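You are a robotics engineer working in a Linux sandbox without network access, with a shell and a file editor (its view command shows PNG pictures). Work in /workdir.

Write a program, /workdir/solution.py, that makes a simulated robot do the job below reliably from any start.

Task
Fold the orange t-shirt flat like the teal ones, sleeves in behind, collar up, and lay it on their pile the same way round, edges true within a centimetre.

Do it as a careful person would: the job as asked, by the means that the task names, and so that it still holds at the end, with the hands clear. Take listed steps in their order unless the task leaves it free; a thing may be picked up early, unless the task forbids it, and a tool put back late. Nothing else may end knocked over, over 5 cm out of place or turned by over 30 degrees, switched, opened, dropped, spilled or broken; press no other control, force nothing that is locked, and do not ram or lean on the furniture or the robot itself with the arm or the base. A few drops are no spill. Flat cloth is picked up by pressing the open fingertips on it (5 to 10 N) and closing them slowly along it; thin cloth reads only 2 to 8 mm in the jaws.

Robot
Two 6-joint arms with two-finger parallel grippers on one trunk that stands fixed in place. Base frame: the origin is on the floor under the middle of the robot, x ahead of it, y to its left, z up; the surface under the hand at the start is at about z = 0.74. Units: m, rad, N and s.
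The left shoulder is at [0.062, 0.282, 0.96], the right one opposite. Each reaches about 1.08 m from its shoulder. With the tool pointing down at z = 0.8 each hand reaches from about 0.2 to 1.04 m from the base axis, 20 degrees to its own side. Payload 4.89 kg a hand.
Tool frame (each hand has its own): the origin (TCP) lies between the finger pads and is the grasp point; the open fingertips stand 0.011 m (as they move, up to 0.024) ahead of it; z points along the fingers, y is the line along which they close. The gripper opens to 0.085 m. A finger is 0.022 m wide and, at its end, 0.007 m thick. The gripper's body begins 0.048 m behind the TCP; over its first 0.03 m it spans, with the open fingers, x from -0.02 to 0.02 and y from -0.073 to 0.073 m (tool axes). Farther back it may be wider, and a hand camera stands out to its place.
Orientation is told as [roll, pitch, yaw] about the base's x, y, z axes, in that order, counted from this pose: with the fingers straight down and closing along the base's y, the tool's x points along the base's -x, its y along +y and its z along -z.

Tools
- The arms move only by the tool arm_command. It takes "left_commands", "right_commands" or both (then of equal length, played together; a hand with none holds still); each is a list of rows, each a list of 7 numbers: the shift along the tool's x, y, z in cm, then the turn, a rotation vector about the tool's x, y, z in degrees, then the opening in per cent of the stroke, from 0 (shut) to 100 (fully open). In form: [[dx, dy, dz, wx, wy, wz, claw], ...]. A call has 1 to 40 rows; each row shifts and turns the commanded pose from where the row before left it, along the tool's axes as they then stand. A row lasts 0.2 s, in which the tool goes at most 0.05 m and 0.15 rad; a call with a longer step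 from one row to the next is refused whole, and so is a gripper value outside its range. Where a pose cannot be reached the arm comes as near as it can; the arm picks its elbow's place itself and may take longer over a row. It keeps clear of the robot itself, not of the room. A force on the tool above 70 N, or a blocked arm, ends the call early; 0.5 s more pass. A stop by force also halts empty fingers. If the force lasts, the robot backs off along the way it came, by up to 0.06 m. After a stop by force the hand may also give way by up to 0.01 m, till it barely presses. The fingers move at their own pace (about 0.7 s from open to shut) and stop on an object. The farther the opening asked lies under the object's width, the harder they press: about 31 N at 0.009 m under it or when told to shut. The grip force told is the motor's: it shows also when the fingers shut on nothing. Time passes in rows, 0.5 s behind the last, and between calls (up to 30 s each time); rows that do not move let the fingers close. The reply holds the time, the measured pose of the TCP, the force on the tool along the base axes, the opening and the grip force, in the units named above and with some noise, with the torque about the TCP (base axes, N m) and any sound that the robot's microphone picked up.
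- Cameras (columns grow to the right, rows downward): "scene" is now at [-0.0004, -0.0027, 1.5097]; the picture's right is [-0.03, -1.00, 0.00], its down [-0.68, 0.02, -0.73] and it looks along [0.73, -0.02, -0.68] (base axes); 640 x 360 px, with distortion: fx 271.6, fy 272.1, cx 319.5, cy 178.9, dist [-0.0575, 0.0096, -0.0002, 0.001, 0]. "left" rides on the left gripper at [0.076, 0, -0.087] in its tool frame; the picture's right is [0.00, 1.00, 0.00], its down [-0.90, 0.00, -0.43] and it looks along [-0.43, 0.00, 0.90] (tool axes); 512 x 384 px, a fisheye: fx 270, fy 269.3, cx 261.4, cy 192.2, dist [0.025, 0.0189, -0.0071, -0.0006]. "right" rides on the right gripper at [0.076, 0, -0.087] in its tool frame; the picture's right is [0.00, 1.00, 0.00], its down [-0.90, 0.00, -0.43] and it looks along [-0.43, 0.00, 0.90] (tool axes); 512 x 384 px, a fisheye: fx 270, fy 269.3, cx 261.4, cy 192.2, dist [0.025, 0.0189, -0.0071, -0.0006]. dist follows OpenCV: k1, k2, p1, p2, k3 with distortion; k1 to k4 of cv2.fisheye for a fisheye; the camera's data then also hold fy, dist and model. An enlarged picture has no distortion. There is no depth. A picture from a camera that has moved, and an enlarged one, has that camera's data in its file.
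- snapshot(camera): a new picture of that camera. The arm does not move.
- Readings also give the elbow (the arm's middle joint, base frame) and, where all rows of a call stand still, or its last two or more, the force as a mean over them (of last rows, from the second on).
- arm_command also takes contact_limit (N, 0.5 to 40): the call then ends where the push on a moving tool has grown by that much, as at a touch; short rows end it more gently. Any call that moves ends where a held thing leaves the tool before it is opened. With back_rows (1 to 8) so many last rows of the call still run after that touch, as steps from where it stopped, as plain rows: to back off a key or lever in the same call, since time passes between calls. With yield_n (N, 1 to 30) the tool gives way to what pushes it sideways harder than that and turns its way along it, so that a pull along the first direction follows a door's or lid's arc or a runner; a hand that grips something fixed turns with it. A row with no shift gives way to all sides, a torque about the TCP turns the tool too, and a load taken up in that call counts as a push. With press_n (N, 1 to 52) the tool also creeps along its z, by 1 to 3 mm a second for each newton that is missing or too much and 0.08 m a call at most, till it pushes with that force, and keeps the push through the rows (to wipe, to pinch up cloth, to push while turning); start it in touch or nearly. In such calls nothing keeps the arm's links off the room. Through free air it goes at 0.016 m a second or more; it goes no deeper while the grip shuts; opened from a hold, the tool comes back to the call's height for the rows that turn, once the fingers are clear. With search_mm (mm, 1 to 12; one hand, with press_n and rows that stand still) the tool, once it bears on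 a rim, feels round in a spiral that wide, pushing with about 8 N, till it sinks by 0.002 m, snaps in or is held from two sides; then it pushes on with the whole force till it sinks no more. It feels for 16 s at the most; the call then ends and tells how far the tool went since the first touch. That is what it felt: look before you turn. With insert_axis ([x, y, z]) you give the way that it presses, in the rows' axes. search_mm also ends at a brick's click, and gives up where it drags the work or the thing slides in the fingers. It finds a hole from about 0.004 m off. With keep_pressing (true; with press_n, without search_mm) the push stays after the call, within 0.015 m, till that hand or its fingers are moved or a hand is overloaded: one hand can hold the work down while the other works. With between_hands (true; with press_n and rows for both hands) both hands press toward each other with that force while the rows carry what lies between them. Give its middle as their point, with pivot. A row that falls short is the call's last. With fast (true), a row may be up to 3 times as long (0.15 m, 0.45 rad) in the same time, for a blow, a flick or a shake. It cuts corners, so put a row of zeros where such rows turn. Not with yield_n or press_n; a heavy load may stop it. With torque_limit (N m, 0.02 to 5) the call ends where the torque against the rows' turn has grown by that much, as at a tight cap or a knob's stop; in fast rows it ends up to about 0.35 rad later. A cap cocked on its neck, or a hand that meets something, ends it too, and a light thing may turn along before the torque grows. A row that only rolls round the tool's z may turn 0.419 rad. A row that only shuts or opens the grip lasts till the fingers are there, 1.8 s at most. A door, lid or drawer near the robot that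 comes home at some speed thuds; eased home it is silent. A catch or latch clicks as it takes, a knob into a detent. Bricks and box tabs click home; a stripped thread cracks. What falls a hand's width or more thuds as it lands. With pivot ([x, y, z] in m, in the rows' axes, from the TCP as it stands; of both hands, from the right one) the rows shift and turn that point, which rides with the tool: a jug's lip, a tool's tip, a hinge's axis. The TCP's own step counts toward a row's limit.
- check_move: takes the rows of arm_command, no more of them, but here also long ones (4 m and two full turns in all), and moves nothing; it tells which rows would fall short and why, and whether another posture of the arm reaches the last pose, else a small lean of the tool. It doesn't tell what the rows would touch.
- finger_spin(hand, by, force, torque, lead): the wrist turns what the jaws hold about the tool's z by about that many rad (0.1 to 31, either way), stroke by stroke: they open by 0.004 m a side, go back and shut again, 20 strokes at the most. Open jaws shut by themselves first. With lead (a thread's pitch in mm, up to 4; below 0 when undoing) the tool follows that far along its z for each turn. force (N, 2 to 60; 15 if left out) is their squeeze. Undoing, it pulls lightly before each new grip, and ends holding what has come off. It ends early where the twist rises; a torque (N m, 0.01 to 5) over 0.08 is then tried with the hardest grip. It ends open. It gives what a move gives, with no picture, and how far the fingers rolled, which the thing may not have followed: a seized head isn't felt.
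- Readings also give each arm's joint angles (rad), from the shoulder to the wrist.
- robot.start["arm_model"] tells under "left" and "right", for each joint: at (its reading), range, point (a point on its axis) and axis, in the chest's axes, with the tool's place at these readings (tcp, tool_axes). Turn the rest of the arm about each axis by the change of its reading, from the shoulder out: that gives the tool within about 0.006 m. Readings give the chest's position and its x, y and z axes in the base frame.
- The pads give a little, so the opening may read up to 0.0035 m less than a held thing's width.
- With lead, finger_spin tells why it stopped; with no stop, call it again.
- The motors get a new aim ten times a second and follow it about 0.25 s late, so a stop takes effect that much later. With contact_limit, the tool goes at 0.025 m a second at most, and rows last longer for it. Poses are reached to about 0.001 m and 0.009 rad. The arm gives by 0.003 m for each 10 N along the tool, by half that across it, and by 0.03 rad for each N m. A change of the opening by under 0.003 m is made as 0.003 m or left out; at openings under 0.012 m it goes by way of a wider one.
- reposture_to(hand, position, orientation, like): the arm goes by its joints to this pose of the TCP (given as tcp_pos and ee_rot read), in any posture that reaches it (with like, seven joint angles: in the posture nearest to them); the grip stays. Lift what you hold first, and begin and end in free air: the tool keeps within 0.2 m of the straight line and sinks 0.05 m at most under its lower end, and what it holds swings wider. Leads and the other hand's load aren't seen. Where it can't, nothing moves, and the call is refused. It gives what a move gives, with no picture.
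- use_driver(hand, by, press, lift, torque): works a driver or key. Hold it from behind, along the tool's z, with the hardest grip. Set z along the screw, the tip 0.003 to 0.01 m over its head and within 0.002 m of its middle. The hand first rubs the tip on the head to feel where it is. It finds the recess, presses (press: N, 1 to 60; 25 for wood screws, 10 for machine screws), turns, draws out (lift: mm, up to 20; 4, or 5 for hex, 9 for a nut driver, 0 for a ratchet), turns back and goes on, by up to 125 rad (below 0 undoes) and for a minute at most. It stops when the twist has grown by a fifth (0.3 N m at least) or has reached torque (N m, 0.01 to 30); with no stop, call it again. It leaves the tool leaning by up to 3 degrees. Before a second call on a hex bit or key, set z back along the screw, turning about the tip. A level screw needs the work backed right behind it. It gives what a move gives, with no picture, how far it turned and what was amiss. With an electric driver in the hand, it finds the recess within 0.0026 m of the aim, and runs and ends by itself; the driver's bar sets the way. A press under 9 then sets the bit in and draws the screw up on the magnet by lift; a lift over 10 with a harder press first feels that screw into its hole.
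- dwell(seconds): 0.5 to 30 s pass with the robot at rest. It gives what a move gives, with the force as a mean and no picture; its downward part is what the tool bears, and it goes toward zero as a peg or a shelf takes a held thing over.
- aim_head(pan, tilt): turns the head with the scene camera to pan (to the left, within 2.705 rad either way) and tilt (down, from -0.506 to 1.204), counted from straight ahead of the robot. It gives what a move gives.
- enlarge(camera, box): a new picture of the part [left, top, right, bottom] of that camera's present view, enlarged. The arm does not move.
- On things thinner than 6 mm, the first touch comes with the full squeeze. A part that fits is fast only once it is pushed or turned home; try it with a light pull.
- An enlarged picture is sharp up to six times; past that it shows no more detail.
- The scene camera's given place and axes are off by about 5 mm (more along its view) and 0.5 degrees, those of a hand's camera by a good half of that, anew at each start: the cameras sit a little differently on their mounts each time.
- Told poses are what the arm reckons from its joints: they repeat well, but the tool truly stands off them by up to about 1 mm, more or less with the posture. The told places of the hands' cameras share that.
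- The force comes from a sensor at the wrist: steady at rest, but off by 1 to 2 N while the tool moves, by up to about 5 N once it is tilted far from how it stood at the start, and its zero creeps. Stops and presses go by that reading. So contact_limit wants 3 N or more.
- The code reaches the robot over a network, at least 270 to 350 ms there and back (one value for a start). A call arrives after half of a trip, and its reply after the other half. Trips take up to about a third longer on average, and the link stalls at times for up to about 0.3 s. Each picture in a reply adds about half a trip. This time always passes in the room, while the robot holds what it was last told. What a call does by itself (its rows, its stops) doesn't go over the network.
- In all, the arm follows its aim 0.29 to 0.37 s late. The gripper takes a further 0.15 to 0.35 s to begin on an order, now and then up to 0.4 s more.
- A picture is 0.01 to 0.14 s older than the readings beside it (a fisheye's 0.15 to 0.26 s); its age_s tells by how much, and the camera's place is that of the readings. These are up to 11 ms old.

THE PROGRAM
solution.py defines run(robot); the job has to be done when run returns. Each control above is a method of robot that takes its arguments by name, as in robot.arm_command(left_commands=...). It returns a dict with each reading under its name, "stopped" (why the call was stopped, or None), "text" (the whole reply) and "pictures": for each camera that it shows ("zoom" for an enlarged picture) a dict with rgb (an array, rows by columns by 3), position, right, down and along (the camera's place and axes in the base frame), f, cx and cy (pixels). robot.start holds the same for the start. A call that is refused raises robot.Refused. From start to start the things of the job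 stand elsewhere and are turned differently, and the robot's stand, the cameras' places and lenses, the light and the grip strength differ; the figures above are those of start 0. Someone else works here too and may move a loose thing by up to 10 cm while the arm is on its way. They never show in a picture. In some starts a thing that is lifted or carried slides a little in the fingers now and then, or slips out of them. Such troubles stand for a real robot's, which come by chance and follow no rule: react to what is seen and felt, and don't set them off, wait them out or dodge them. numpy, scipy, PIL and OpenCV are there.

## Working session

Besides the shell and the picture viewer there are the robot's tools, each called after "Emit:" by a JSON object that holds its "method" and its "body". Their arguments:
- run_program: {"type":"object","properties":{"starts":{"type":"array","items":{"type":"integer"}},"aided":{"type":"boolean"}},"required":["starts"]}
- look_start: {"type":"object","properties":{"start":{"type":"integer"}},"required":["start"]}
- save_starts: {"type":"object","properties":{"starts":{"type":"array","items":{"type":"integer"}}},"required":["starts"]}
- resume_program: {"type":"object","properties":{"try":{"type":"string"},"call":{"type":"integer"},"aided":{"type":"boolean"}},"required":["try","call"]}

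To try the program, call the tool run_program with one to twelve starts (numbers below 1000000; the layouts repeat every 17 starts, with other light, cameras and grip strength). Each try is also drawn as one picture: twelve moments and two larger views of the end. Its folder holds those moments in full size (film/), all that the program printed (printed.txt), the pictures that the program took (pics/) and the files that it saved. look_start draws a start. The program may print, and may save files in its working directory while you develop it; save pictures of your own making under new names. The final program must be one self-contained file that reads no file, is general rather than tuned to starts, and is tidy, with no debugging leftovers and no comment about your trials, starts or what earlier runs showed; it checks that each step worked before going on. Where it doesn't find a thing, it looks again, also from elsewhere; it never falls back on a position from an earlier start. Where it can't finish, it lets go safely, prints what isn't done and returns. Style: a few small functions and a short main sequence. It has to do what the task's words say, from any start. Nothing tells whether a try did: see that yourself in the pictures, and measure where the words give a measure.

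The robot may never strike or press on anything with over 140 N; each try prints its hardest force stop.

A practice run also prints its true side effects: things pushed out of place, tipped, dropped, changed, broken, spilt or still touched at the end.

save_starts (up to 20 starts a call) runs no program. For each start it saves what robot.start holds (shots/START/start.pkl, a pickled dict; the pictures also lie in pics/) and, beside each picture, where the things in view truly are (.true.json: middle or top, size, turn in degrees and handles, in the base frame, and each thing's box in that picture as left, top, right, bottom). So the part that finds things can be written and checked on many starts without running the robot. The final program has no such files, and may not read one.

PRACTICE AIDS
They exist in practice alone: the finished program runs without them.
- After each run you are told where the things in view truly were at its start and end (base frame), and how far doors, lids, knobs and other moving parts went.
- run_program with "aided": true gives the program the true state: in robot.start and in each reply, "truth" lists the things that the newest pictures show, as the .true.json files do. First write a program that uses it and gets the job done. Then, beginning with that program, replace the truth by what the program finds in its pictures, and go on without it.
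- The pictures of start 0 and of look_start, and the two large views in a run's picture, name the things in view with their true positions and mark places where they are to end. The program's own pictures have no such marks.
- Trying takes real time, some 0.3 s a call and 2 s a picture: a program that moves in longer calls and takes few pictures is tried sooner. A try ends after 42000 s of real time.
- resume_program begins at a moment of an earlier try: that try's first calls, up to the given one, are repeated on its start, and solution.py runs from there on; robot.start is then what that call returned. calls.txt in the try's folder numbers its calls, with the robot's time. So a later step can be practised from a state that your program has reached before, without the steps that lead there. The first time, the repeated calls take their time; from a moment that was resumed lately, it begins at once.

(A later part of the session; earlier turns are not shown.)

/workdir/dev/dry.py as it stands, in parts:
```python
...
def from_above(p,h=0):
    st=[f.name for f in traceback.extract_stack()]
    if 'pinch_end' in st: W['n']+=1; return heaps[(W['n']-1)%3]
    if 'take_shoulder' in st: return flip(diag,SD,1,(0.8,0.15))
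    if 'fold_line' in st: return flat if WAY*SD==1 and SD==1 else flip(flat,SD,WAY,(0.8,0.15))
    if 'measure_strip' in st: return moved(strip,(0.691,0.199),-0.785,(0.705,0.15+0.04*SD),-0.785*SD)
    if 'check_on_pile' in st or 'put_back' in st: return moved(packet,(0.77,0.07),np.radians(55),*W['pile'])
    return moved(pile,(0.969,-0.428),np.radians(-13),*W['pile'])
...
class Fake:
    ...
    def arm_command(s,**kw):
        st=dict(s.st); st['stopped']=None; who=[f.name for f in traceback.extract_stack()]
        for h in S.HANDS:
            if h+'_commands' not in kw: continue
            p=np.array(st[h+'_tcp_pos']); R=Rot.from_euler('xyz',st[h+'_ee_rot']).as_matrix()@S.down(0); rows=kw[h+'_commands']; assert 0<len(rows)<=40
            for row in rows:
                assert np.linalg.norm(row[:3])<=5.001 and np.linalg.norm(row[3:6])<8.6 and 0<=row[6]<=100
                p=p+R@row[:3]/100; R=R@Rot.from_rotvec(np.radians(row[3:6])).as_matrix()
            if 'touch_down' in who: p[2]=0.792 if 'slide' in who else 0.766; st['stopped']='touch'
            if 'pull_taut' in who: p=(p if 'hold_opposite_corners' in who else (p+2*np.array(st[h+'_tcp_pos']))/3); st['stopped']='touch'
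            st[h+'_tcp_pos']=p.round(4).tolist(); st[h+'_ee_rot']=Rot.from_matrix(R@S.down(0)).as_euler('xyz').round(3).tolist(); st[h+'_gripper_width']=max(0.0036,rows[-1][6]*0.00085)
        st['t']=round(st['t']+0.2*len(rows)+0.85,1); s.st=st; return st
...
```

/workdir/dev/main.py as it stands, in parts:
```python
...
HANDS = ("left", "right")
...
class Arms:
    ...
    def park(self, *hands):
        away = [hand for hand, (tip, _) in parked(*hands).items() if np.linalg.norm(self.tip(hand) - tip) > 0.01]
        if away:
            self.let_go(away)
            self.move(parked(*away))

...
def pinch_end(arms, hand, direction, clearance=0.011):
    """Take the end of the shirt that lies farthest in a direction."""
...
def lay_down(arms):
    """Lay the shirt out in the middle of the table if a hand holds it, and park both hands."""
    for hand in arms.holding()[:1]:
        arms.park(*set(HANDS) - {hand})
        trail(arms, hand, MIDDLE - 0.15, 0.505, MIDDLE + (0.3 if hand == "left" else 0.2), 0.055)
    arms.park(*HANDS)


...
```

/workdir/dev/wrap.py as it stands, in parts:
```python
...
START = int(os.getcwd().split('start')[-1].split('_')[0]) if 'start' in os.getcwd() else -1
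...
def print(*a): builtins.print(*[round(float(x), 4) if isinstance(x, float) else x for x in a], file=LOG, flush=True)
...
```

```bash
cd /workdir; cat > dev/var.py <<'EOF'
def variant():
    global ATTEMPTS, ROUNDS, lay_out
    ATTEMPTS, ROUNDS = 1, 4
    plain = lay_out
    if START in (56, 59, 62, 65):
        print("variant other end")
        def lay_out(arms):
            global lay_out
            lay_out = plain
            arms.park(*HANDS)
            pinch_end(arms, "left", {56: (0.2, -1), 59: (-1, 0), 62: (1, 0.3), 65: (-0.6, -1)}[START], clearance=0.08)
            lay_down(arms)
            return 0, -1
EOF
sed -i "s/'hold_opposite_corners' in who/'spread_diagonally' in who/; s/return moved(packet,(0.77,0.07),np.radians(55),\*W\['pile'\])/return np.where((np.linalg.norm(S.GRID-W['pile'][0],axis=2)<0.17)[...,None],moved(packet,(0.77,0.07),np.radians(55),*W['pile']),np.uint8([190,185,170]))/" dev/dry.py
cat dev/main.py dev/wrap.py dev/var.py > solution.py; SD=1 WAY=1 python3 dev/dry.py; cut -c1-170 /tmp/log.txt | sed 's/ F\[[^]]*\]//g' | head -100
```

```text
/tmp
[1] arm_ let_go/open w0 t=3.7 l:[0.45, 0.5995, 1.0009][-0.004, -0.002, 0.0] 51.0 r:[0.4493, -0.5499, 0.9996][0.004, -0.002, 0.0] 51.0 
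[2] arm_ park/let_go w0 t=5.0 l:[0.45, 0.5995, 1.0809][-0.004, -0.002, 0.0] 51.0 r:[0.4493, -0.5499, 1.0796][0.004, -0.002, 0.0] 51.0 
[3] arm_ lay_out/park w0 t=6.8 l:[0.38, 0.4, 1.005][-0.0, 0.0, 0.0] 51.0 r:[0.38, -0.4, 1.005][0.0, 0.0, -0.0] 51.0 
[4] aim_ pinch_end/search w0 t=6.8 
[5] enla pinch_end/search w0 t=None 
[6] arm_ pinch_end/pinch w0 t=10.4 l:[0.8525, 0.0274, 0.845][0.0, 0.0, -1.291] 38.2 
[7] arm_ pinch/touch_down w0 t=14.7 l:[0.8525, 0.0274, 0.766][0.0, 0.0, -1.291] 38.2 touch
[8] arm_ pinch_end/pinch w0 t=16.6 l:[0.8525, 0.0274, 0.766][0.0, 0.0, -1.291] 3.6 
[9] arm_ lay_down/trail w0 t=22.7 l:[0.62, 0.45, 0.82][0.0, 0.0, -1.2] 3.6 
[10] arm_ let_go/open w0 t=23.8 l:[0.62, 0.45, 0.82][0.0, 0.0, -1.2] 51.0 
[11] arm_ park/let_go w0 t=25.1 l:[0.62, 0.45, 0.9][0.0, 0.0, -1.2] 51.0 
[12] arm_ lay_down/park w0 t=27.8 l:[0.38, 0.4, 1.005][0.0, 0.0, 0.0] 51.0 
[13] arm_ bring/locate w0 t=28.9 r:[0.38, -0.4, 1.005][0.0, 0.0, 0.0] 51.0 
[14] enla locate/search w0 t=None 
[15] arm_ locate/look_down w0 t=32.1 r:[0.9272, -0.3729, 1.0442][-0.121, 0.119, 1.556] 85.0 
[16] snap locate/look_down w0 t=None 
pile Outline(centre=array([ 0.962, -0.423]), heading=np.float64(-0.20988178934111137), length=np.float64(0.2165563603165582), width=array([0.167, 0.168, 0.169, 0.169, 0.1
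[17] arm_ slide/slide w0 t=36.0 r:[0.9323, -0.4165, 0.815][0.0, 0.0, -0.21] 85.0 
[18] arm_ slide/touch_down w0 t=38.1 r:[0.9323, -0.4165, 0.792][0.0, 0.0, -0.21] 85.0 touch
[19] arm_ slide/slide w0 t=39.6 r:[0.9323, -0.4165, 0.792][0.0, 0.0, -0.21] 85.0 
[20] arm_ slide/slide w0 t=45.3 r:[0.65, -0.25, 0.792][0.0, 0.0, 0.0] 85.0 
[21] arm_ slide/slide w0 t=46.8 r:[0.65, -0.25, 0.832][0.0, 0.0, 0.0] 85.0 
[22] arm_ slide/slide w0 t=48.0 r:[0.65, -0.25, 0.912][0.0, 0.0, 0.0] 85.0 
[23] arm_ locate/look_down w0 t=51.2 r:[0.68, -0.2004, 1.0462][0.0, 0.12, 1.571] 85.0 
[24] snap locate/look_down w0 t=None 
pile Outline(centre=array([ 0.671, -0.247]), heading=np.float64(0.014714885947299215), length=np.float64(0.21583362210821871), width=array([0.166, 0.166, 0.168, 0.168, 0.
[25] arm_ let_go/open w0 t=52.3 r:[0.68, -0.2004, 1.0462][0.0, 0.12, 1.571] 51.0 
[26] arm_ park/let_go w0 t=53.5 r:[0.68, -0.2004, 1.1262][0.0, 0.12, 1.571] 51.0 
[27] arm_ take_corner/park w0 t=56.8 r:[0.38, -0.4, 1.005][-0.0, 0.0, 0.0] 51.0 
[28] enla pinch_end/search w0 t=None 
[29] arm_ pinch_end/pinch w0 t=60.0 l:[0.6403, 0.0523, 0.776][0.0, 0.0, -1.206] 38.2 
[30] arm_ pinch/touch_down w0 t=62.1 l:[0.6403, 0.0523, 0.766][0.0, 0.0, -1.206] 38.2 touch
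[31] arm_ pinch_end/pinch w0 t=64.0 l:[0.6403, 0.0523, 0.766][0.0, 0.0, -1.206] 3.6 
[32] arm_ spread_diagonally/trail w0 t=70.6 l:[0.62, 0.5, 0.9][0.0, 0.0, -1.2] 3.6 
[33] enla pinch_end/search w0 t=None 
[34] arm_ pinch_end/pinch w0 t=74.2 r:[0.5305, 0.1561, 0.776][0.0, 0.0, 1.26] 38.2 
[35] arm_ pinch/touch_down w0 t=76.2 r:[0.5305, 0.1561, 0.766][0.0, 0.0, 1.26] 38.2 touch
[36] arm_ pinch_end/pinch w0 t=78.0 r:[0.5305, 0.1561, 0.766][0.0, 0.0, 1.26] 3.6 
[37] arm_ open_shirt/spread_diagonally w0 t=80.8 l:[0.62, 0.3099, 1.2][0.0, 0.0, -1.2] 3.6 r:[0.62, -0.0699, 1.2][0.0, 0.0, 1.26] 3.6 
[38] arm_ spread_diagonally/pull_taut w0 t=83.8 l:[0.62, 0.37, 1.2][0.0, 0.0, -1.2] 3.6 r:[0.62, -0.13, 1.2][0.0, 0.0, 1.26] 3.6 touch
[39] arm_ open_shirt/spread_diagonally w0 t=87.8 l:[0.53, 0.365, 0.8][0.0, 0.0, -1.2] 3.6 r:[0.53, -0.125, 0.8][0.0, 0.0, 1.26] 3.6 
[40] arm_ let_go/open w0 t=88.8 r:[0.53, -0.125, 0.8][0.0, 0.0, 1.26] 51.0 
[41] arm_ take_shoulder/let_go w0 t=90.0 r:[0.53, -0.125, 0.88][0.0, 0.0, 1.26] 51.0 
[42] arm_ open_shirt/take_shoulder w0 t=92.6 l:[0.48, 0.365, 0.82][0.0, 0.0, -1.2] 3.6 r:[0.7186, 0.1217, 1.0288][0.106, 0.0, 0.006] 85
[43] snap open_shirt/take_shoulder w0 t=None 
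[44] arm_ take_shoulder/pinch w1 t=94.6 r:[0.7611, 0.1794, 0.7758][0.0, -0.14, -0.197] 38.2 
[45] arm_ pinch/touch_down w1 t=96.6 r:[0.7611, 0.1794, 0.766][0.0, -0.14, -0.197] 38.2 touch
[46] arm_ take_shoulder/pinch w1 t=98.4 r:[0.7611, 0.1794, 0.766][0.0, -0.14, -0.197] 3.6 
[47] arm_ open_shirt/lay_flat w1 t=101.7 l:[0.62, 0.295, 1.223][0.0, 0.0, -1.571] 3.6 r:[0.62, 0.005, 1.223][0.0, 0.0, -1.571] 3.6 
[48] arm_ lay_flat/pull_taut w1 t=104.1 l:[0.62, 0.31, 1.223][0.0, 0.0, -1.571] 3.6 r:[0.62, -0.01, 1.223][0.0, 0.0, -1.571] 3.6 touch
[49] arm_ open_shirt/lay_flat w1 t=108.9 l:[0.93, 0.305, 0.778][0.0, 0.0, -1.571] 3.6 r:[0.9251, -0.0074, 0.7773][0.217, 0.103, -1.56] 
[50] arm_ let_go/open w1 t=110.0 l:[0.93, 0.305, 0.778][0.0, 0.0, -1.571] 51.0 r:[0.9251, -0.0074, 0.7773][0.217, 0.103, -1.56] 51.0 
[51] arm_ lay_flat/let_go w1 t=111.2 l:[0.93, 0.305, 0.858][0.0, 0.0, -1.571] 51.0 r:[0.9251, -0.0074, 0.8573][0.217, 0.103, -1.56] 51.
[52] arm_ open_shirt/fold_line w1 t=114.8 l:[0.7621, 0.159, 1.1679][-0.022, 0.064, -0.002] 85.0 r:[0.38, -0.4, 1.005][-0.0, 0.0, -0.0] 
[53] snap open_shirt/fold_line w1 t=None 
flat Place(centre=array([0.797, 0.076]), heading=np.float64(-1.6394656039133761)) [0.158 0.145] -0.2388 0.0052
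[54] arm_ fold_sides/pinch w1 t=118.4 l:[0.7354, 0.3443, 0.776][0.0, 0.0, -1.639] 38.2 r:[0.7094, -0.0338, 0.776][0.0, 0.0, 1.502] 38.2
[55] arm_ pinch/touch_down w1 t=120.5 l:[0.7354, 0.3443, 0.766][0.0, 0.0, -1.639] 38.2 r:[0.7094, -0.0338, 0.766][0.0, 0.0, 1.502] 38.2
[56] arm_ fold_sides/pinch w1 t=122.3 l:[0.7354, 0.3443, 0.766][0.0, 0.0, -1.639] 3.6 r:[0.7094, -0.0338, 0.766][0.0, 0.0, 1.502] 3.6 
[57] arm_ fold_and_stack/fold_sides w1 t=124.9 l:[0.7553, 0.3429, 1.155][0.0, 0.0, -1.639] 3.6 r:[0.7293, -0.0352, 1.155][0.0, 0.0, 1.502] F[0.3, 1.2, -0
[58] arm_ fold_sides/pull_taut w1 t=126.8 l:[0.7559, 0.3512, 1.155][0.0, 0.0, -1.639] 3.6 r:[0.7287, -0.0435, 1.155][0.0, 0.0, 1.502] 3
[59] arm_ fold_and_stack/fold_sides w1 t=129.0 l:[0.4979, 0.2556, 1.125][0.0, 0.0, -0.785] 3.6 r:[0.769, -0.018, 1.1249][-0.077, 0.021, 2.355] F[0.3, 1.2
[60] arm_ fold_and_stack/fold_sides w1 t=133.8 l:[0.5, 0.2577, 0.7762][0.5, 0.0, -0.785] 3.6 r:[0.7727, -0.015, 0.7762][-0.5, 0.0, 2.356] F[0.3, 1.2, -0.
[61] arm_ fold_sides/open w1 t=134.8 l:[0.5, 0.2577, 0.7762][0.5, 0.0, -0.785] 17.0 r:[0.7727, -0.015, 0.7762][-0.5, 0.0, 2.356] 17.0 
[62] arm_ fold_and_stack/fold_sides w1 t=136.7 l:[0.4633, 0.221, 0.8822][0.5, 0.0, -0.785] 17.0 r:[0.736, -0.0517, 0.8822][-0.5, 0.0, 2.356] F[0.3, 1.2, 
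[63] arm_ fold_and_stack/measure_strip w1 t=138.9 l:[0.38, 0.4, 1.005][0.0, 0.0, -0.0] 17.0 
[64] arm_ measure_strip/look_down w1 t=142.2 r:[0.6858, 0.1737, 1.0494][-0.007, -0.14, 0.785] 85.0 
[65] snap measure_strip/look_down w1 t=None 
strip [0.071 0.008] 0.005 Outline(centre=array([0.705, 0.19 ]), heading=np.float64(-0.7941075215077325), length=np.float64(0.42408302714062773), width=array([0.151, 0.171
[66] arm_ locate/look_down w1 t=144.6 r:[0.6706, -0.197, 1.0462][-0.0, 0.12, 1.586] 85.0 
[67] snap locate/look_down w1 t=None 
pile Outline(centre=array([ 0.671, -0.247]), heading=np.float64(0.014714885947299215), length=np.float64(0.21583362210821871), width=array([0.166, 0.166, 0.168, 0.168, 0.
[68] arm_ fold_and_stack/fold_onto_pile w1 t=148.8 l:[0.7861, 0.2875, 0.9241][0.0, -0.28, -2.365] 51.0 r:[0.6059, 0.1104, 0.9241][0.0, -0.28, 0.777] F[0.
[69] arm_ fold_onto_pile/pinch w1 t=150.7 l:[0.7255, 0.2279, 0.7751][-0.0, -0.28, -2.365] 51.0 r:[0.6665, 0.17, 0.7751][0.0, -0.28, 0.777] F[0.3, 1.2, -0
[70] arm_ pinch/touch_down w1 t=152.7 l:[0.7255, 0.2279, 0.766][0.0, -0.28, -2.365] 51.0 r:[0.6665, 0.17, 0.766][0.0, -0.28, 0.777] 51.
[71] arm_ fold_onto_pile/pinch w1 t=154.5 l:[0.7255, 0.2279, 0.766][0.0, -0.28, -2.365] 3.6 r:[0.6665, 0.17, 0.766][0.0, -0.28, 0.777] 
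[72] arm_ fold_and_stack/fold_onto_pile w1 t=157.5 l:[0.8366, 0.1167, 1.0542][0.131, -0.221, -2.398] 3.6 r:[0.7769, 0.0541, 1.0541][0.0, -0.28, 0.777] F[
[73] arm_ fold_and_stack/fold_onto_pile w1 t=160.8 l:[0.7905, -0.1982, 1.0521][0.23, -0.46, -1.625] 3.6 r:[0.7977, -0.2897, 1.0541][-0.0, -0.28, 1.601] F
[74] arm_ fold_and_stack/fold_onto_pile w1 t=164.1 l:[0.5618, -0.209, 0.8176][0.669, -0.222, -1.713] 3.6 r:[0.5644, -0.2967, 0.8176][-0.669, -0.222, 1.77
[75] arm_ fold_onto_pile/open w1 t=165.1 l:[0.5618, -0.209, 0.8176][0.669, -0.222, -1.713] 18.7 r:[0.5644, -0.2967, 0.8176][-0.669, -0.222, 1.773] F[0.3,
[76] arm_ fold_and_stack/fold_onto_pile w1 t=166.9 l:[0.4949, -0.1484, 0.9196][0.669, -0.222, -1.713] 18.7 r:[0.5013, -0.3611, 0.9196][-0.669, -0.222, 1.
[77] arm_ fold_and_stack/check_on_pile w1 t=170.3 l:[0.38, 0.4, 1.005][0.0, 0.0, 0.0] 18.7 
[78] arm_ check_on_pile/look_down w1 t=172.3 r:[0.6706, -0.197, 1.0462][0.0, 0.12, 1.586] 85.0 
[79] snap check_on_pile/look_down w1 t=None 
packet [-0.012 -0.002  0.01   0.004] [-0.086 -0.086 -0.091 -0.093 -0.095 -0.097 -0.099 -0.104 -0.106 -0.106 -0.11  -0.114] [0.09  0.09  0.089 0.089 0.089 0.091 0.093 0.09
fold_and_stack: the shirt's edges are not true to the pile's
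Not done: the orange shirt does not lie neatly folded on the pile.
[80] arm_ let_go/open w1 t=173.3 r:[0.6706, -0.197, 1.0462][-0.0, 0.12, 1.586] 51.0 
[81] arm_ park/let_go w1 t=174.6 r:[0.6706, -0.197, 1.1262][-0.0, 0.12, 1.586] 51.0 
[82] arm_ lay_down/park w1 t=177.8 r:[0.38, -0.4, 1.005][-0.0, 0.0, -0.0] 51.0 
[83] arm_ succeeds/put_back w1 t=178.8 l:[0.38, 0.4, 1.005][0.0, 0.0, 0.0] 18.7 
[84] arm_ put_back/look_down w1 t=182.1 r:[0.6706, -0.197, 1.0462][-0.0, 0.12, 1.586] 85.0 
[85] snap put_back/look_down w1 t=None 
[86] arm_ locate/look_down w1 t=183.1 r:[0.6706, -0.197, 1.0462][0.0, 0.12, 1.586] 85.0 
[87] snap locate/look_down w1 t=None 
pile Outline(centre=array([ 0.673, -0.251]), heading=np.float64(-1.5807421077596906), length=np.float64(0.2124280736210859), width=array([0.2  , 0.2  , 0.202, 0.2  , 0.19
[88] arm_ slide/slide w1 t=188.9 r:[0.6731, -0.2215, 0.84][0.0, 0.0, -1.581] 85.0 
[89] arm_ slide/touch_down w1 t=191.9 r:[0.6731, -0.2215, 0.792][0.0, 0.0, -1.581] 85.0 touch
[90] arm_ slide/slide w1 t=193.3 r:[0.6731, -0.2215, 0.792][0.0, 0.0, -1.581] 85.0 
[91] arm_ slide/slide w1 t=198.6 r:[0.9323, -0.4165, 0.792][0.0, 0.0, -0.21] 85.0 
```

```bash
cd /workdir; ls; ls dev; wc -l dev/main.py; cat dev/main.py
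```

```text
dev
pics
runs
shots
solution.py
start0
a1.py
a2.py
a3.py
a4.py
a5.py
a6.py
a7.py
a8.py
an.py
cam.py
dry.py
e1.py
e10.py
e11.py
e12.py
e13.py
e14.py
e15.py
e2.py
e3.py
e4.py
e5.py
e6.py
e7.py
e8.py
e9.py
fk.py
grid.py
lib0.py
m.png
m0.png
m1.png
main.py
main020.py
main022.py
mont.py
pk.py
room.py
strip.py
top.py
v1.py
var.py
wrap.py
622 dev/main.py
"""Fold the orange t-shirt like the teal ones and lay it on their pile.

The heap is opened corner by corner and laid flat, face up. Both sides are folded
behind, and the strip is folded in half as it is laid on the pile. That takes both
hands, so the pile is slid to where both reach it, and slid back afterwards.
"""
from collections import namedtuple

import cv2
import numpy as np
from scipy import ndimage
from scipy.spatial.transform import Rotation

Place = namedtuple("Place", "centre heading")
Outline = namedtuple("Outline", "centre heading length width")

HANDS = ("left", "right")
SIDE = {"left": 1, "right": -1}
QUARTER = np.pi / 2
TABLE = 0.742       # height of the table top
PILE = 0.04         # thickness of the pile
TIP = 0.023         # the shut fingertips stand this far ahead of the TCP
MIDDLE = 0.15       # y of the part of the table on which the shirt is worked
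DOCK = Place(np.array([0.68, -0.25]), 0.0)   # here both hands reach over the pile
GRIP_YAW = {"left": -1.2, "right": 1.2}      # the pinched pleat then runs along a trail
ROUNDS = 6          # of opening the shirt, in each attempt
ATTEMPTS = 3

CELL = 0.002        # the pictures are resampled on this grid, seen from above
GRID = np.stack(np.meshgrid(np.arange(1.25, 0.35, -CELL), np.arange(0.9, -0.9, -CELL), indexing="ij"), -1)


class Trouble(Exception):
    """A step did not work. If it is known, corner is the direction of the hem corner to go on with."""

    def __init__(self, complaint, corner=None):
        super().__init__(complaint)
        self.corner = corner


def require(condition, complaint, corner=None):
    if not condition:
        raise Trouble(complaint, corner)


# ---------------------------------------------------------------- geometry

def unit(vector):
    return np.asarray(vector, float) / np.linalg.norm(vector)


def angle_of(vector):
    return np.arctan2(vector[1], vector[0])


def axes(heading):
    """The directions ahead and to the left, as rows."""
    return np.array([[np.cos(heading), np.sin(heading)], [-np.sin(heading), np.cos(heading)]])


def nearest(angle, to, period=np.pi):
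    return (angle - to + period / 2) % period - period / 2 + to


def over(spot, height):
    return np.array([spot[0], spot[1], TABLE + height])


def down(yaw):
    """The tool's axes with the fingers straight down."""
    return Rotation.from_euler("z", yaw).as_matrix() @ np.diag([-1.0, 1.0, -1.0])


def tilted(frame, toward):
    """The frame with its fingers swung toward a level vector, by that vector's length."""
    return Rotation.from_rotvec([toward[1], -toward[0], 0]).as_matrix() @ frame


def arm_base(hand):
    return np.array([0.06, 0.42 * SIDE[hand], 0.96])


def within_reach(hand, tip, frame):
    """Whether upper arm and forearm span the way to the wrist without being stretched."""
    wrist = tip - (0.242 + TIP) * frame[:, 2] - arm_base(hand)
    ahead, across = axes(angle_of(wrist) + SIDE[hand] * np.arcsin(0.134 / np.hypot(*wrist[:2])))
    wrist = wrist - 0.1 * unit(np.cross(frame[:, 2], [*across, 0]))
    return np.hypot(wrist[:2] @ ahead, wrist[2]) < 0.795


def pose(hand, point, frame, offset=(0, 0, 0), outward=None):
    """Fingertips and frame at a point (plus an offset in tool axes), leaning outward as far as reach demands."""
    outward = unit((point - arm_base(hand))[:2]) if outward is None else outward
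    for lean in np.arange(0, 1.3, 0.02):
        leaning = tilted(frame, lean * outward)
        tip = point + leaning @ offset
        if within_reach(hand, tip, leaning):
            return {hand: (tip, leaning)}
    raise Trouble(f"the {hand} hand cannot reach {np.round(point, 2)}")


def span(place, gap, ahead, height, lean=0.0, splay=0.0, yaws=(-QUARTER, QUARTER)):
    """Both hands abreast, gap apart, their fingers leaning ahead and (by splay) toward each other."""
    forward, left = axes(place.heading)
    poses = {}
    for hand, yaw in zip(HANDS, yaws):
        frame = tilted(tilted(down(place.heading + yaw), -SIDE[hand] * splay * left), lean * forward)
        poses |= pose(hand, over(place.centre + ahead * forward + SIDE[hand] * gap / 2 * left, height), frame)
    return poses


def view(hand, spot, distance, yaw=0.0):
    """The pose in which the hand's camera has the spot in the middle of its free view."""
    offset = -distance * unit([-0.16, 0, 0.987]) - [0.076, 0, -0.087 - TIP]
    return pose(hand, over(spot, 0.02), tilted(down(yaw), -0.12 * axes(yaw)[0]), offset)


def parked(*hands):
    """Poses clear of the table and of the head camera's view, with the arms close to the body."""
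    return {hand: (over((0.38, 0.4 * SIDE[hand]), 0.24), down(0)) for hand in hands}


def close(place, other, distance, turn=0.1):
    return np.linalg.norm(place.centre - other.centre) < distance and abs(place.heading - other.heading) < turn


# ---------------------------------------------------------------- motion

class Arms:
    """The two arms, moved through poses: dicts of hand -> (fingertips, frame)."""

    def __init__(self, robot):
        self.robot = robot
        self.state = robot.start
        self.claw = dict.fromkeys(HANDS, 100)

    def frame(self, hand):
        return Rotation.from_euler("xyz", self.state[hand + "_ee_rot"]).as_matrix() @ down(0)

    def tip(self, hand):
        return self.state[hand + "_tcp_pos"] + TIP * self.frame(hand)[:, 2]

    def yaw(self, hand):
        return angle_of(self.frame(hand)[:, 1]) - QUARTER

    def gap(self):
        return np.linalg.norm(self.tip("left") - self.tip("right"))

    def holding(self):
        return [hand for hand in HANDS if self.claw[hand] == 0 and self.state[hand + "_gripper_width"] > 0.001]

    def shifted(self, hands, shift):
        return {hand: (self.tip(hand) + shift, self.frame(hand)) for hand in hands}

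    def rows(self, poses, speed):
        rows = {hand: [] for hand in poses[0]}
        now = self.shifted(rows, 0)
        for goal in poses:
            shifts = {h: goal[h][0] - now[h][0] - TIP * (goal[h][1] - now[h][1])[:, 2] for h in rows}
            turns = {h: Rotation.from_matrix(now[h][1].T @ goal[h][1]).as_rotvec() for h in rows}
            count = 1 + int(max(max(np.linalg.norm(shifts[h]) / (0.2 * speed), np.linalg.norm(turns[h]) / 0.14)
                                for h in rows))
            for hand in rows:
                for i in range(count):
                    frame = now[hand][1] @ Rotation.from_rotvec(turns[hand] * i / count).as_matrix()
                    step = np.r_[100 * shifts[hand] @ frame, np.degrees(turns[hand])] / count
                    rows[hand].append([*step.tolist(), self.claw[hand]])
            now = goal
        return rows

    def send(self, rows, may_stop=False, **options):
        for i in range(0, max(map(len, rows.values())), 40):
            commands = {hand + "_commands": rows[hand][i:i + 40] for hand in rows}
            try:
                self.state = self.robot.arm_command(**commands, **options)
            except self.robot.Refused as refusal:
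                raise Trouble(refusal) from None
            if self.state["stopped"]:
                require(may_stop, self.state["stopped"])
                break
        for hand in HANDS:
            require(self.claw[hand] or hand in self.holding(), f"the {hand} hand holds no cloth")

    def move(self, *poses, speed=0.25, claw=None, **options):
        if claw is not None:
            self.claw |= dict.fromkeys(poses[0], claw)
        self.send(self.rows(poses, speed), **options)

    def touch_down(self, hands, depth):
        self.move(self.shifted(hands, [0, 0, -depth]), speed=0.03, contact_limit=4, may_stop=True)

    def pinch(self, poses, claw=45, press=8, clearance=0.011):
        """Press the half open fingers on the cloth and close them along it."""
        self.move(*[{hand: (tip + [0, 0, height], frame) for hand, (tip, frame) in poses.items()}
                    for height in (0.09, clearance)], claw=claw)
        self.touch_down(poses, clearance + 0.02)
        self.claw |= dict.fromkeys(poses, 0)
        closing = [[0] * 6 + [claw * share] for share in (1, 1, 2 / 3, 1 / 3, 0)]
        self.send(dict.fromkeys(poses, closing), press_n=press)

    def open(self, hands, claw):
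        self.move(self.shifted(hands, 0), claw=claw)

    def let_go(self, hands):
        self.open(hands, 60)
        self.move(self.shifted(hands, [0, 0, 0.08]))

    def park(self, *hands):
        away = [hand for hand, (tip, _) in parked(*hands).items() if np.linalg.norm(self.tip(hand) - tip) > 0.01]
        if away:
            self.let_go(away)
            self.move(parked(*away))

    def pull_taut(self, longest):
        """Part the hands till the cloth between them pulls. Returns a gap at which it is just straight."""
        apart = (longest - self.gap()) / 2 * unit(self.tip("left") - self.tip("right"))
        self.move(self.shifted(["left"], apart) | self.shifted(["right"], -apart), speed=0.03,
                  contact_limit=3, may_stop=True)
        return self.gap() - 0.01

    def photo(self, camera):
        return self.robot.snapshot(camera=camera)["pictures"][camera]


# ---------------------------------------------------------------- vision

def project(picture, points):
    rays = points - picture["position"]
    depth = np.maximum(rays @ picture["along"], 1e-3)
    x, y = rays @ picture["right"] / depth, rays @ picture["down"] / depth
    k, radius = picture.get("dist"), np.hypot(x, y) + 1e-9
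    if k is None:
        scale = 1
    elif picture["model"] == "fisheye":
        angle = np.arctan(radius)
        scale = angle * np.polyval([*k[::-1], 1], angle ** 2) / radius
    else:
        scale = np.polyval([k[4], k[1], k[0], 1], radius ** 2)
    return picture["f"] * scale * x + picture["cx"], picture.get("fy", picture["f"]) * scale * y + picture["cy"]


def from_above(picture, height):
    columns, rows = project(picture, np.dstack([GRID, np.full(GRID.shape[:2], TABLE + height)]))
    return cv2.remap(np.ascontiguousarray(picture["rgb"]), columns.astype(np.float32), rows.astype(np.float32),
                     cv2.INTER_LINEAR)


def channels(image):
    """Red, green and blue as shares of the table top's, which is the brightest large thing in view."""
    image = cv2.GaussianBlur(image, (0, 0), 0.8).astype(float) + 4
    lit = image[image[..., 1] > 20]
    table = np.median(lit[lit[:, 1] >= np.percentile(lit[:, 1], 70)], axis=0)
    return np.moveaxis(image / table, 2, 0)


def largest(mask):
    labels, count = ndimage.label(mask)
    return labels == 1 + np.argmax(np.bincount(labels.ravel())[1:]) if count else mask


def orange(image):
    red, green, blue = channels(image)
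    cloth = (red > 1.32 * green) & (red > 1.8 * blue) & (red > 0.2)
    return ndimage.binary_fill_holes(largest(ndimage.binary_closing(cloth, np.ones((5, 5)))))


def white_print(image):
    """The print in the middle of the orange shirt's chest."""
    red, _, blue = channels(image)
    return orange(image) & (blue > 0.75 * red) & (red > 0.4)


def teal(image):
    red, green, blue = channels(image)
    cloth = (green > 1.27 * red) & (blue > 1.27 * red) & (blue < 1.27 * green) & (green < 0.75)
    return ndimage.binary_fill_holes(largest(ndimage.binary_opening(cloth, np.ones((5, 5)))))


def area(points):
    return len(points) * CELL ** 2


def search(arms, colour, height):
    """The points of a shirt in the head camera's view; the head turns if it is not there."""
    for pan in (0.1, -0.3, 0.5):
        if abs(arms.state["head pan, tilt"][0] - pan) > 0.02:
            arms.state = arms.robot.aim_head(pan=pan, tilt=0.85)
        picture = arms.robot.enlarge(camera="scene", box=[130, 60, 540, 310])["pictures"]["zoom"]
        points = GRID[colour(from_above(picture, height))]
        if 0.012 < area(points) < 0.25:
            return points
    raise Trouble(f"the {colour.__name__} shirt is not to be seen")


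def look_down(arms, place, height):
    """A place seen by the right hand. The pose is the same for all, so that the camera's own error cancels."""
    arms.move(view("right", place.centre, 0.38, nearest(place.heading, 0) + QUARTER), claw=100)
    return from_above(arms.photo("right"), height)


def local(points, place):
    """Coordinates along a place's heading and to the left of it."""
    return ((points - place.centre) @ axes(place.heading).T).T


def edges(points, place, stations):
    """The right and the left edge at some stations along a place's heading."""
    along, across = local(points, place)
    cuts = [across[np.abs(along - station) < 0.004] for station in stations]
    require(all(map(len, cuts)), "the cloth has an unexpected outline")
    return np.array([(cut.min(), cut.max()) for cut in cuts]).T


def outline(points, heading):
    """The box of an oblong piece of cloth that lies roughly along the heading."""
    require(area(points) > 0.015, "the cloth is not in view")
    place = Place(points.mean(0), heading)
    for _ in range(3):
        start, end = np.percentile(local(points, place)[0], [0.05, 99.95])
        stations = np.linspace(start + 0.03, end - 0.04, 15)
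        right, left = edges(points, place, stations)
        line = np.polyfit(stations, (left + right) / 2, 1)
        middle = np.array([(start + end) / 2, np.polyval(line, (start + end) / 2)])
        place = Place(place.centre + middle @ axes(place.heading), place.heading + np.arctan(line[0]))
    return Outline(*place, end - start, left - right)


def folded_outline(points):
    """The box of a folded shirt, heading toward its collar: the end that its shoulders leave less filled."""
    corners = cv2.boxPoints(cv2.minAreaRect(points.astype(np.float32)))
    box = outline(points, nearest(angle_of(max(np.diff(corners[:3], axis=0), key=np.linalg.norm)), 0))
    along, end = local(points, box)[0], box.length / 2 - 0.015
    reversed_ = np.sum(along > end) > 1.2 * np.sum(along < -end)
    return outline(points, nearest(box.heading + np.pi, 0, 2 * np.pi)) if reversed_ else box


def free_shoulder(points, side):
    """The shoulder of a sleeve that lies spread out far left (side 1) or far right (-1), heading over its edge."""
    tip = points[np.argmax(points @ (1, 0.8 * side))]
    ring = points[(np.abs(np.linalg.norm(points - tip, axis=1) - 0.115) < 0.003) & (side * (points - tip)[:, 1] < 0)]
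    if not len(ring):
        return None
    shoulder = ring[np.argmax(ring[:, 0])]
    heading = angle_of(shoulder - tip) + side * QUARTER
    offsets = local(points, Place(tip, heading)).T * (-1, -side)
    inside_cuff, outside_cuff, before_collar, over_collar = (
        np.abs(offsets - probe).max(1).min() < CELL
        for probe in ((0.07, 0.015), (0.07, -0.015), (0.028, 0.17), (0.022, 0.26)))
    return Place(shoulder, heading) if inside_cuff and before_collar and not (outside_cuff or over_collar) else None


# ---------------------------------------------------------------- the pile

class Pile:
    """The teal shirts, which are slid from their own place to the dock and back."""

    def __init__(self, arms):
        self.arms = arms
        self.home = self.place = None

    def locate(self, colour, top):
        """Measure the top shirt from straight above. The head shows the way if it is not where it was."""
        for _ in range(4):
            points = GRID[colour(look_down(self.arms, self.place, top - 0.008))] if self.place else []
            if area(points) < 0.008:
                self.arms.move(parked("right"))
                points = search(self.arms, colour, top / 2)
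            elif 0.03 < area(points) < 0.05 and np.linalg.norm(points.mean(0) - self.place.centre) < 0.025:
                self.place = folded_outline(points)
                self.home = self.home or self.place
                print("pile", self.place)
                return
            self.place = Place(points.mean(0), 0)
        raise Trouble("the pile is not to be made out")

    def slide(self, goal, top):
        """Press the open fingers on top of the pile and slide it over the table as a whole."""
        arms, start = self.arms, self.place

        def hand(share, height):
            centre = start.centre + share * (goal.centre - start.centre)
            heading = start.heading + share * (goal.heading - start.heading)
            return pose("right", over(centre - 0.03 * axes(heading)[0], height), down(heading))

        arms.move(hand(0, top + 0.09), hand(0, top + 0.01), claw=100)
        arms.touch_down(["right"], top - 0.005)
        if arms.state["stopped"]:
            arms.move(*[arms.shifted(["right"], 0)] * 3, press_n=10)
            level = arms.tip("right")[2] - TABLE
            arms.move(*[hand(share, level) for share in (0.25, 0.5, 0.75, 1)], speed=0.08, press_n=10, may_stop=True)
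            self.place = goal
        arms.move(arms.shifted(["right"], [0, 0, 0.04]), speed=0.1, may_stop=True)
        arms.move(arms.shifted(["right"], [0, 0, 0.08]))

    def bring(self, goal, colour=teal, top=PILE):
        for _ in range(4):
            self.locate(colour, top)
            if close(self.place, goal, 0.025):
                return
            self.slide(goal, top)
        raise Trouble("the pile does not slide")

    def put_back(self):
        if self.home is None:
            return
        self.arms.move(parked("left"))
        if area(GRID[teal(look_down(self.arms, self.place, PILE))]) > 0.025:
            self.bring(self.home)
        else:
            self.bring(self.home, orange, PILE + 0.025)


# ---------------------------------------------------------------- opening the heap

def pinch_end(arms, hand, direction, clearance=0.011):
    """Take the end of the shirt that lies farthest in a direction."""
    points = search(arms, orange, 0.005)
    end = points[np.argmax(points @ direction)]
    spot = points[np.linalg.norm(points - end, axis=1) < 0.04].mean(0)
    yaw = nearest(angle_of(spot - end), GRIP_YAW[hand])
    arms.pinch(pose(hand, over(spot, 0), down(yaw)), press=7, clearance=clearance)


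def trail(arms, hand, start, hang, end, height):
    """Hang the shirt from one hand and lay it out to the left: its lowest corner is left as the tail."""
    way = ((start, hang), (start + 0.03, hang - 0.08), (end, height))
    arms.move(pose(hand, arms.tip(hand) + [0, 0, 0.1], down(arms.yaw(hand))),
              *[pose(hand, over((0.62, y), z), down(GRIP_YAW[hand])) for y, z in way])


def lay_down(arms):
    """Lay the shirt out in the middle of the table if a hand holds it, and park both hands."""
    for hand in arms.holding()[:1]:
        arms.park(*set(HANDS) - {hand})
        trail(arms, hand, MIDDLE - 0.15, 0.505, MIDDLE + (0.3 if hand == "left" else 0.2), 0.055)
    arms.park(*HANDS)


def lay_out(arms):
    """Turn a heap, or whatever a failed step has left, into a trail. Returns the direction of its tail."""
    if not arms.holding():
        arms.park(*HANDS)
        pinch_end(arms, "left", (-0.2, 1), clearance=0.08)
    lay_down(arms)
    return 0, -1


def take_corner(arms, direction):
    """Put a corner into the left hand. With no direction known it keeps its hold, or takes the tail of a new trail."""
    if direction or "left" not in arms.holding():
        direction = direction or lay_out(arms)
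        arms.park(*HANDS)
        pinch_end(arms, "left", direction)
    arms.park("right")


def spread_diagonally(arms):
    """Take the corner opposite the held one, pull the shirt taut, and lay it out beyond the hands."""
    trail(arms, "left", MIDDLE - 0.23, 0.635, MIDDLE + 0.35, 0.135)
    pinch_end(arms, "right", (-0.25, -1))
    place, yaws = Place(np.array([0, MIDDLE - 0.03]), 0), [arms.yaw(hand) for hand in HANDS]
    arms.move(span(place, min(arms.gap(), 0.39), 0.62, 0.435, yaws=yaws))
    gap = arms.pull_taut(0.5)
    arms.move(span(place, gap, 0.88, 0.33, yaws=yaws), span(place, gap, 0.53, 0.035, yaws=yaws))


def take_shoulder(arms):
    """The left hand should now hold a hem corner. The right trades its sleeve for the shoulder above that corner."""
    arms.let_go(["right"])
    arms.claw["right"] = 100
    arms.move(view("right", (0.7, MIDDLE), 0.36) | arms.shifted(["left"], [-0.05, 0, 0.02]))
    points = GRID[orange(from_above(arms.photo("right"), 0.005))]
    require(area(points) > 0.01, "the shirt does not lie open", corner=(1, 0.3))
    require(not free_shoulder(points, -1), "the hem corner was in the right hand", corner=(-0.3, -1))
    shoulder = free_shoulder(points, 1)
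    require(shoulder, "the hands did not hold a hem corner and the opposite sleeve", corner=(1, 0.3))
    outward = axes(shoulder.heading)[0]     # leaning this way keeps both fingertips on the cloth
    arms.pinch(pose("right", over(shoulder.centre - 0.014 * outward, 0), down(shoulder.heading), outward=outward),
               press=7)


def lay_flat(arms):
    """Hang the shirt by one side and lay it down away from the robot."""
    place, yaws = Place(np.array([0.74, MIDDLE]), 0), [-QUARTER] * 2
    arms.move(arms.shifted(HANDS, [0, 0, 0.08]), span(place, 0.29, -0.12, 0.458, yaws=yaws))
    gap = arms.pull_taut(0.38)
    stages = ((-0.2, 0.428), (-0.18, 0.378), (-0.01, 0.198), (0.15, 0.058), (0.19, 0.013))
    arms.move(*[span(place, gap, *stage, yaws=yaws) for stage in stages], speed=0.2)
    arms.let_go(HANDS)


def fold_line(arms):
    """The hem end and the shoulder end of the near fold line, if the shirt lies flat and face up."""
    arms.move(view("left", (0.74, MIDDLE), 0.5) | parked("right"), claw=100)
    image = from_above(arms.photo("left"), 0.005)
    shirt, chest = GRID[orange(image)], GRID[white_print(image)]
    require(area(chest) > 0.003, "the shirt lies face down", corner=(-0.5, 1))
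    place, stations = Place(chest.mean(0), -QUARTER), np.linspace(-0.23, -0.08, 12)
    for _ in range(2):
        near_seam = edges(shirt, place, stations)[0]
        place = Place(place.centre, place.heading + np.arctan(np.polyfit(stations, near_seam, 1)[0]))
    half_widths = np.abs(edges(shirt, place, stations)).mean(1)
    along, across = local(shirt, place)
    print("flat", place, half_widths, across.min(), area(chest))
    require(np.all(np.abs(half_widths - 0.15) < 0.025) and across.min() < -0.2, "the shirt does not lie flat",
            corner=(0.5, 1))
    line = along[np.abs(across + 0.08) < 0.005]
    require(abs(np.ptp(line) - 0.405) < 0.03, "the shirt does not lie at full length", corner=(0.5, 1))
    return place.centre + np.array([(line.min() + 0.012, -0.08), (line.max() - 0.014, -0.08)]) @ axes(place.heading)


def open_shirt(arms, corner):
    """Go from corner to corner till the shirt lies flat, face up, collar to the right. Returns its fold line."""
    for _ in range(ROUNDS):
        try:
            take_corner(arms, corner)
            spread_diagonally(arms)
            take_shoulder(arms)
            lay_flat(arms)
            return fold_line(arms)
        except Trouble as trouble:
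            print(f"open_shirt: {trouble}")
            corner = trouble.corner
    raise Trouble("the shirt does not come open")


# ---------------------------------------------------------------- folding

def fold_sides(arms, hem, shoulder):
    """Lift the shirt by one fold line, so that this side falls behind, and lay it down over its other side."""
    line, gap = Place((hem + shoulder) / 2, angle_of(hem - shoulder) - QUARTER), np.linalg.norm(hem - shoulder)
    arms.pinch(span(line, gap, 0, 0), press=9)
    arms.move(*[span(line, gap, *stage) for stage in ((0, 0.06), (0.02, 0.25), (0.02, 0.39))])
    gap = arms.pull_taut(gap + 0.05)
    place = Place(np.array([0.705, MIDDLE + 0.04]), np.pi / 4)
    arms.move(span(place, gap, -0.1, 0.36))
    stages = ((-0.08, 0.331), (0.085, 0.166), (0.016, 0.129, 0.15), (-0.046, 0.061, 0.35), (-0.086, 0.014, 0.5))
    arms.move(*[span(place, gap, *stage) for stage in stages], speed=0.15)
    arms.open(HANDS, 20)
    arms.move(span(place, gap, -0.121, 0.035, 0.5), span(place, gap, -0.138, 0.12, 0.5), speed=0.2)
    return Place(place.centre, place.heading - QUARTER)


def measure_strip(arms, place):
    arms.move(parked("left"))
    image = look_down(arms, place, 0.012)
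    strip, chest = outline(GRID[orange(image)], place.heading), GRID[white_print(image)]
    print("strip", local(chest, strip).mean(1), area(chest), strip)
    require(abs(strip.length - 0.425) < 0.025 and np.all(np.abs(strip.width - 0.168) < 0.025)
            and area(chest) > 0.004 and abs(local(chest, strip)[1].mean()) < 0.015, "the sides are not folded neatly")
    return strip


def fold_onto_pile(arms, strip, pile):
    """Lift the strip across its middle and lay it, collar half on top, from the pile's far edge to its near edge."""
    fold = Place(strip.centre + (strip.length / 2 - 0.225) * axes(strip.heading)[0], strip.heading)
    goal = Place(pile.centre - 0.003 * axes(pile.heading)[1], pile.heading + 0.015)     # the sides spread unevenly

    def hands(place, ahead, height, lean=0.0, gap=0.075):
        return span(place, gap, ahead, height, lean, splay=0.28)

    arms.move(hands(fold, 0, 0.16, gap=0.24), claw=60)
    arms.pinch(hands(fold, 0, 0, gap=0.07), claw=60, press=9)
    arms.move(*[hands(fold, *stage) for stage in ((0.01, 0.02), (0.11, 0.11), (0.16, 0.19), (0.16, 0.29))], speed=0.2)
    start, end = fold.centre + 0.16 * axes(fold.heading)[0], goal.centre + 0.125 * axes(goal.heading)[0]
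    places = [Place(start + share * (end - start), fold.heading + share * (goal.heading - fold.heading))
              for share in (1 / 3, 2 / 3, 1)]
    arms.move(*[hands(place, 0, 0.29) for place in places], speed=0.15)
    stages = ((0.12, 0.225, 0), (0.01, 0.112, 0.35), (-0.095, 0.018, 0.65))
    arms.move(*[hands(goal, ahead, PILE + height, lean) for ahead, height, lean in stages], speed=0.15)
    arms.open(HANDS, 22)
    arms.move(hands(goal, -0.135, PILE + 0.04, 0.65), hands(goal, -0.16, PILE + 0.12, 0.65, gap=0.2), speed=0.2)


def check_on_pile(arms, pile):
    """The folded shirt has to hide the pile, with its edges on the pile's and its print in the middle."""
    arms.move(parked("left"))
    image = look_down(arms, pile, PILE + 0.02)
    shirt, chest = GRID[orange(image)], GRID[white_print(image)]
    bare = GRID[teal(image) & (np.linalg.norm(GRID - pile.centre, axis=2) < 0.25)]
    require(area(chest) > 0.004 and area(bare) < 0.003, "the shirt does not cover the pile face up")
    along, across = local(shirt, pile)
    right, left = edges(shirt, pile, np.linspace(-0.08, 0.065, 12))
    half_length, half_width = pile.length / 2 + 0.004, pile.width.mean() / 2 + 0.004
    misses = np.r_[-along.min() - half_length, along.max() - half_length,
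                   -right.mean() - half_width, left.mean() - half_width]
    print("packet", misses, right, left, local(chest, pile).mean(1), area(chest))
    require(np.abs(misses).max() < 0.011 and np.abs(across).max() < half_width + 0.02
            and abs(local(chest, pile)[1].mean()) < 0.015, "the shirt's edges are not true to the pile's")


# ---------------------------------------------------------------- the job

def fold_and_stack(arms, pile):
    tail = lay_out(arms)
    pile.bring(DOCK)
    hem, shoulder = open_shirt(arms, tail)
    strip = measure_strip(arms, fold_sides(arms, hem, shoulder))
    pile.bring(DOCK)
    fold_onto_pile(arms, strip, pile.place)
    check_on_pile(arms, pile.place)


def succeeds(step, *arguments, tries=2):
    for _ in range(tries):
        try:
            step(*arguments)
            return True
        except Trouble as trouble:
            print(f"{step.__name__}: {trouble}")
    return False


def run(robot):
    arms = Arms(robot)
    pile = Pile(arms)
    if not succeeds(fold_and_stack, arms, pile, tries=ATTEMPTS):
        print("Not done: the orange shirt does not lie neatly folded on the pile.")
        succeeds(lay_down, arms)
    if not succeeds(pile.put_back):
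        print("Not done: the pile is not back in its place.")
    succeeds(arms.park, *HANDS)
```

```bash
cd /workdir; cat dev/wrap.py; cat dev/var.py; ls runs | tail -30
```

```text
# ======== development wrapper
import os, time, pickle, builtins, traceback
LOG = open('log.txt', 'a'); PK = open('log.pk', 'wb')
START = int(os.getcwd().split('start')[-1].split('_')[0]) if 'start' in os.getcwd() else -1
RUN = int(os.path.basename(os.getcwd())[:3]) if 'runs' in os.getcwd() else -1
np.set_printoptions(precision=3, suppress=True, linewidth=200)
def print(*a): builtins.print(*[round(float(x), 4) if isinstance(x, float) else x for x in a], file=LOG, flush=True)
class Spy:
    def __init__(s, robot):
        s.r = robot; s.n = 0; s.t0 = time.time(); s.Refused = getattr(robot, 'Refused', Exception)
        s.start = robot.start if 'left_tcp_pos' in robot.start else s.dwell(seconds=0.5)
    def __getattr__(s, name):
        def call(**kw):
            r = getattr(s.r, name)(**kw); s.n += 1
            who = [f.name for f in traceback.extract_stack()[:-1] if f.name not in ('send', 'move', 'photo', 'close_up', '<lambda>', '<module>')][-2:]
            what = f"{name[:4]} {'/'.join(who)}"
            print(f"[{s.n}] {what} w{time.time()-s.t0:.0f} t={r.get('t')}", *[f"{h[0]}:{r[h+'_tcp_pos']}{r[h+'_ee_rot']} F{r[h+'_ft_force']} {r[h+'_gripper_width']*1000:.1f}" for h in HANDS if h + '_commands' in kw], str(r.get('stopped') or '')[:110], *[k for k in r if 'reach' in k])
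            pickle.dump((what, r), PK); PK.flush()
            return r
        return call
_run = run
def run(robot):
    builtins.print(os.getcwd())
    variant()
    try: _run(Spy(robot))
    except Exception as e:
        print(traceback.format_exc()); builtins.print('EXC', repr(e))
        for cam in ('scene',): pickle.dump(('exc', robot.snapshot(camera=cam)), PK); PK.flush()
def variant():
    global ATTEMPTS, ROUNDS, lay_out
    ATTEMPTS, ROUNDS = 1, 4
    plain = lay_out
    if START in (56, 59, 62, 65):
        print("variant other end")
        def lay_out(arms):
            global lay_out
            lay_out = plain
            arms.park(*HANDS)
            pinch_end(arms, "left", {56: (0.2, -1), 59: (-1, 0), 62: (1, 0.3), 65: (-0.6, -1)}[START], clearance=0.08)
            lay_down(arms)
            return 0, -1
020_start22
020_start24
020_start26
020_start27
020_start29
020_start30
020_start31
020_start33
021_start26
021_start31
021_start34
021_start35
021_start36
021_start37
021_start38
021_start39
021_start40
021_start41
022_start42
022_start43
022_start44
022_start45
022_start46
022_start47
022_start48
022_start49
022_start50
022_start51
022_start52
022_start53
```

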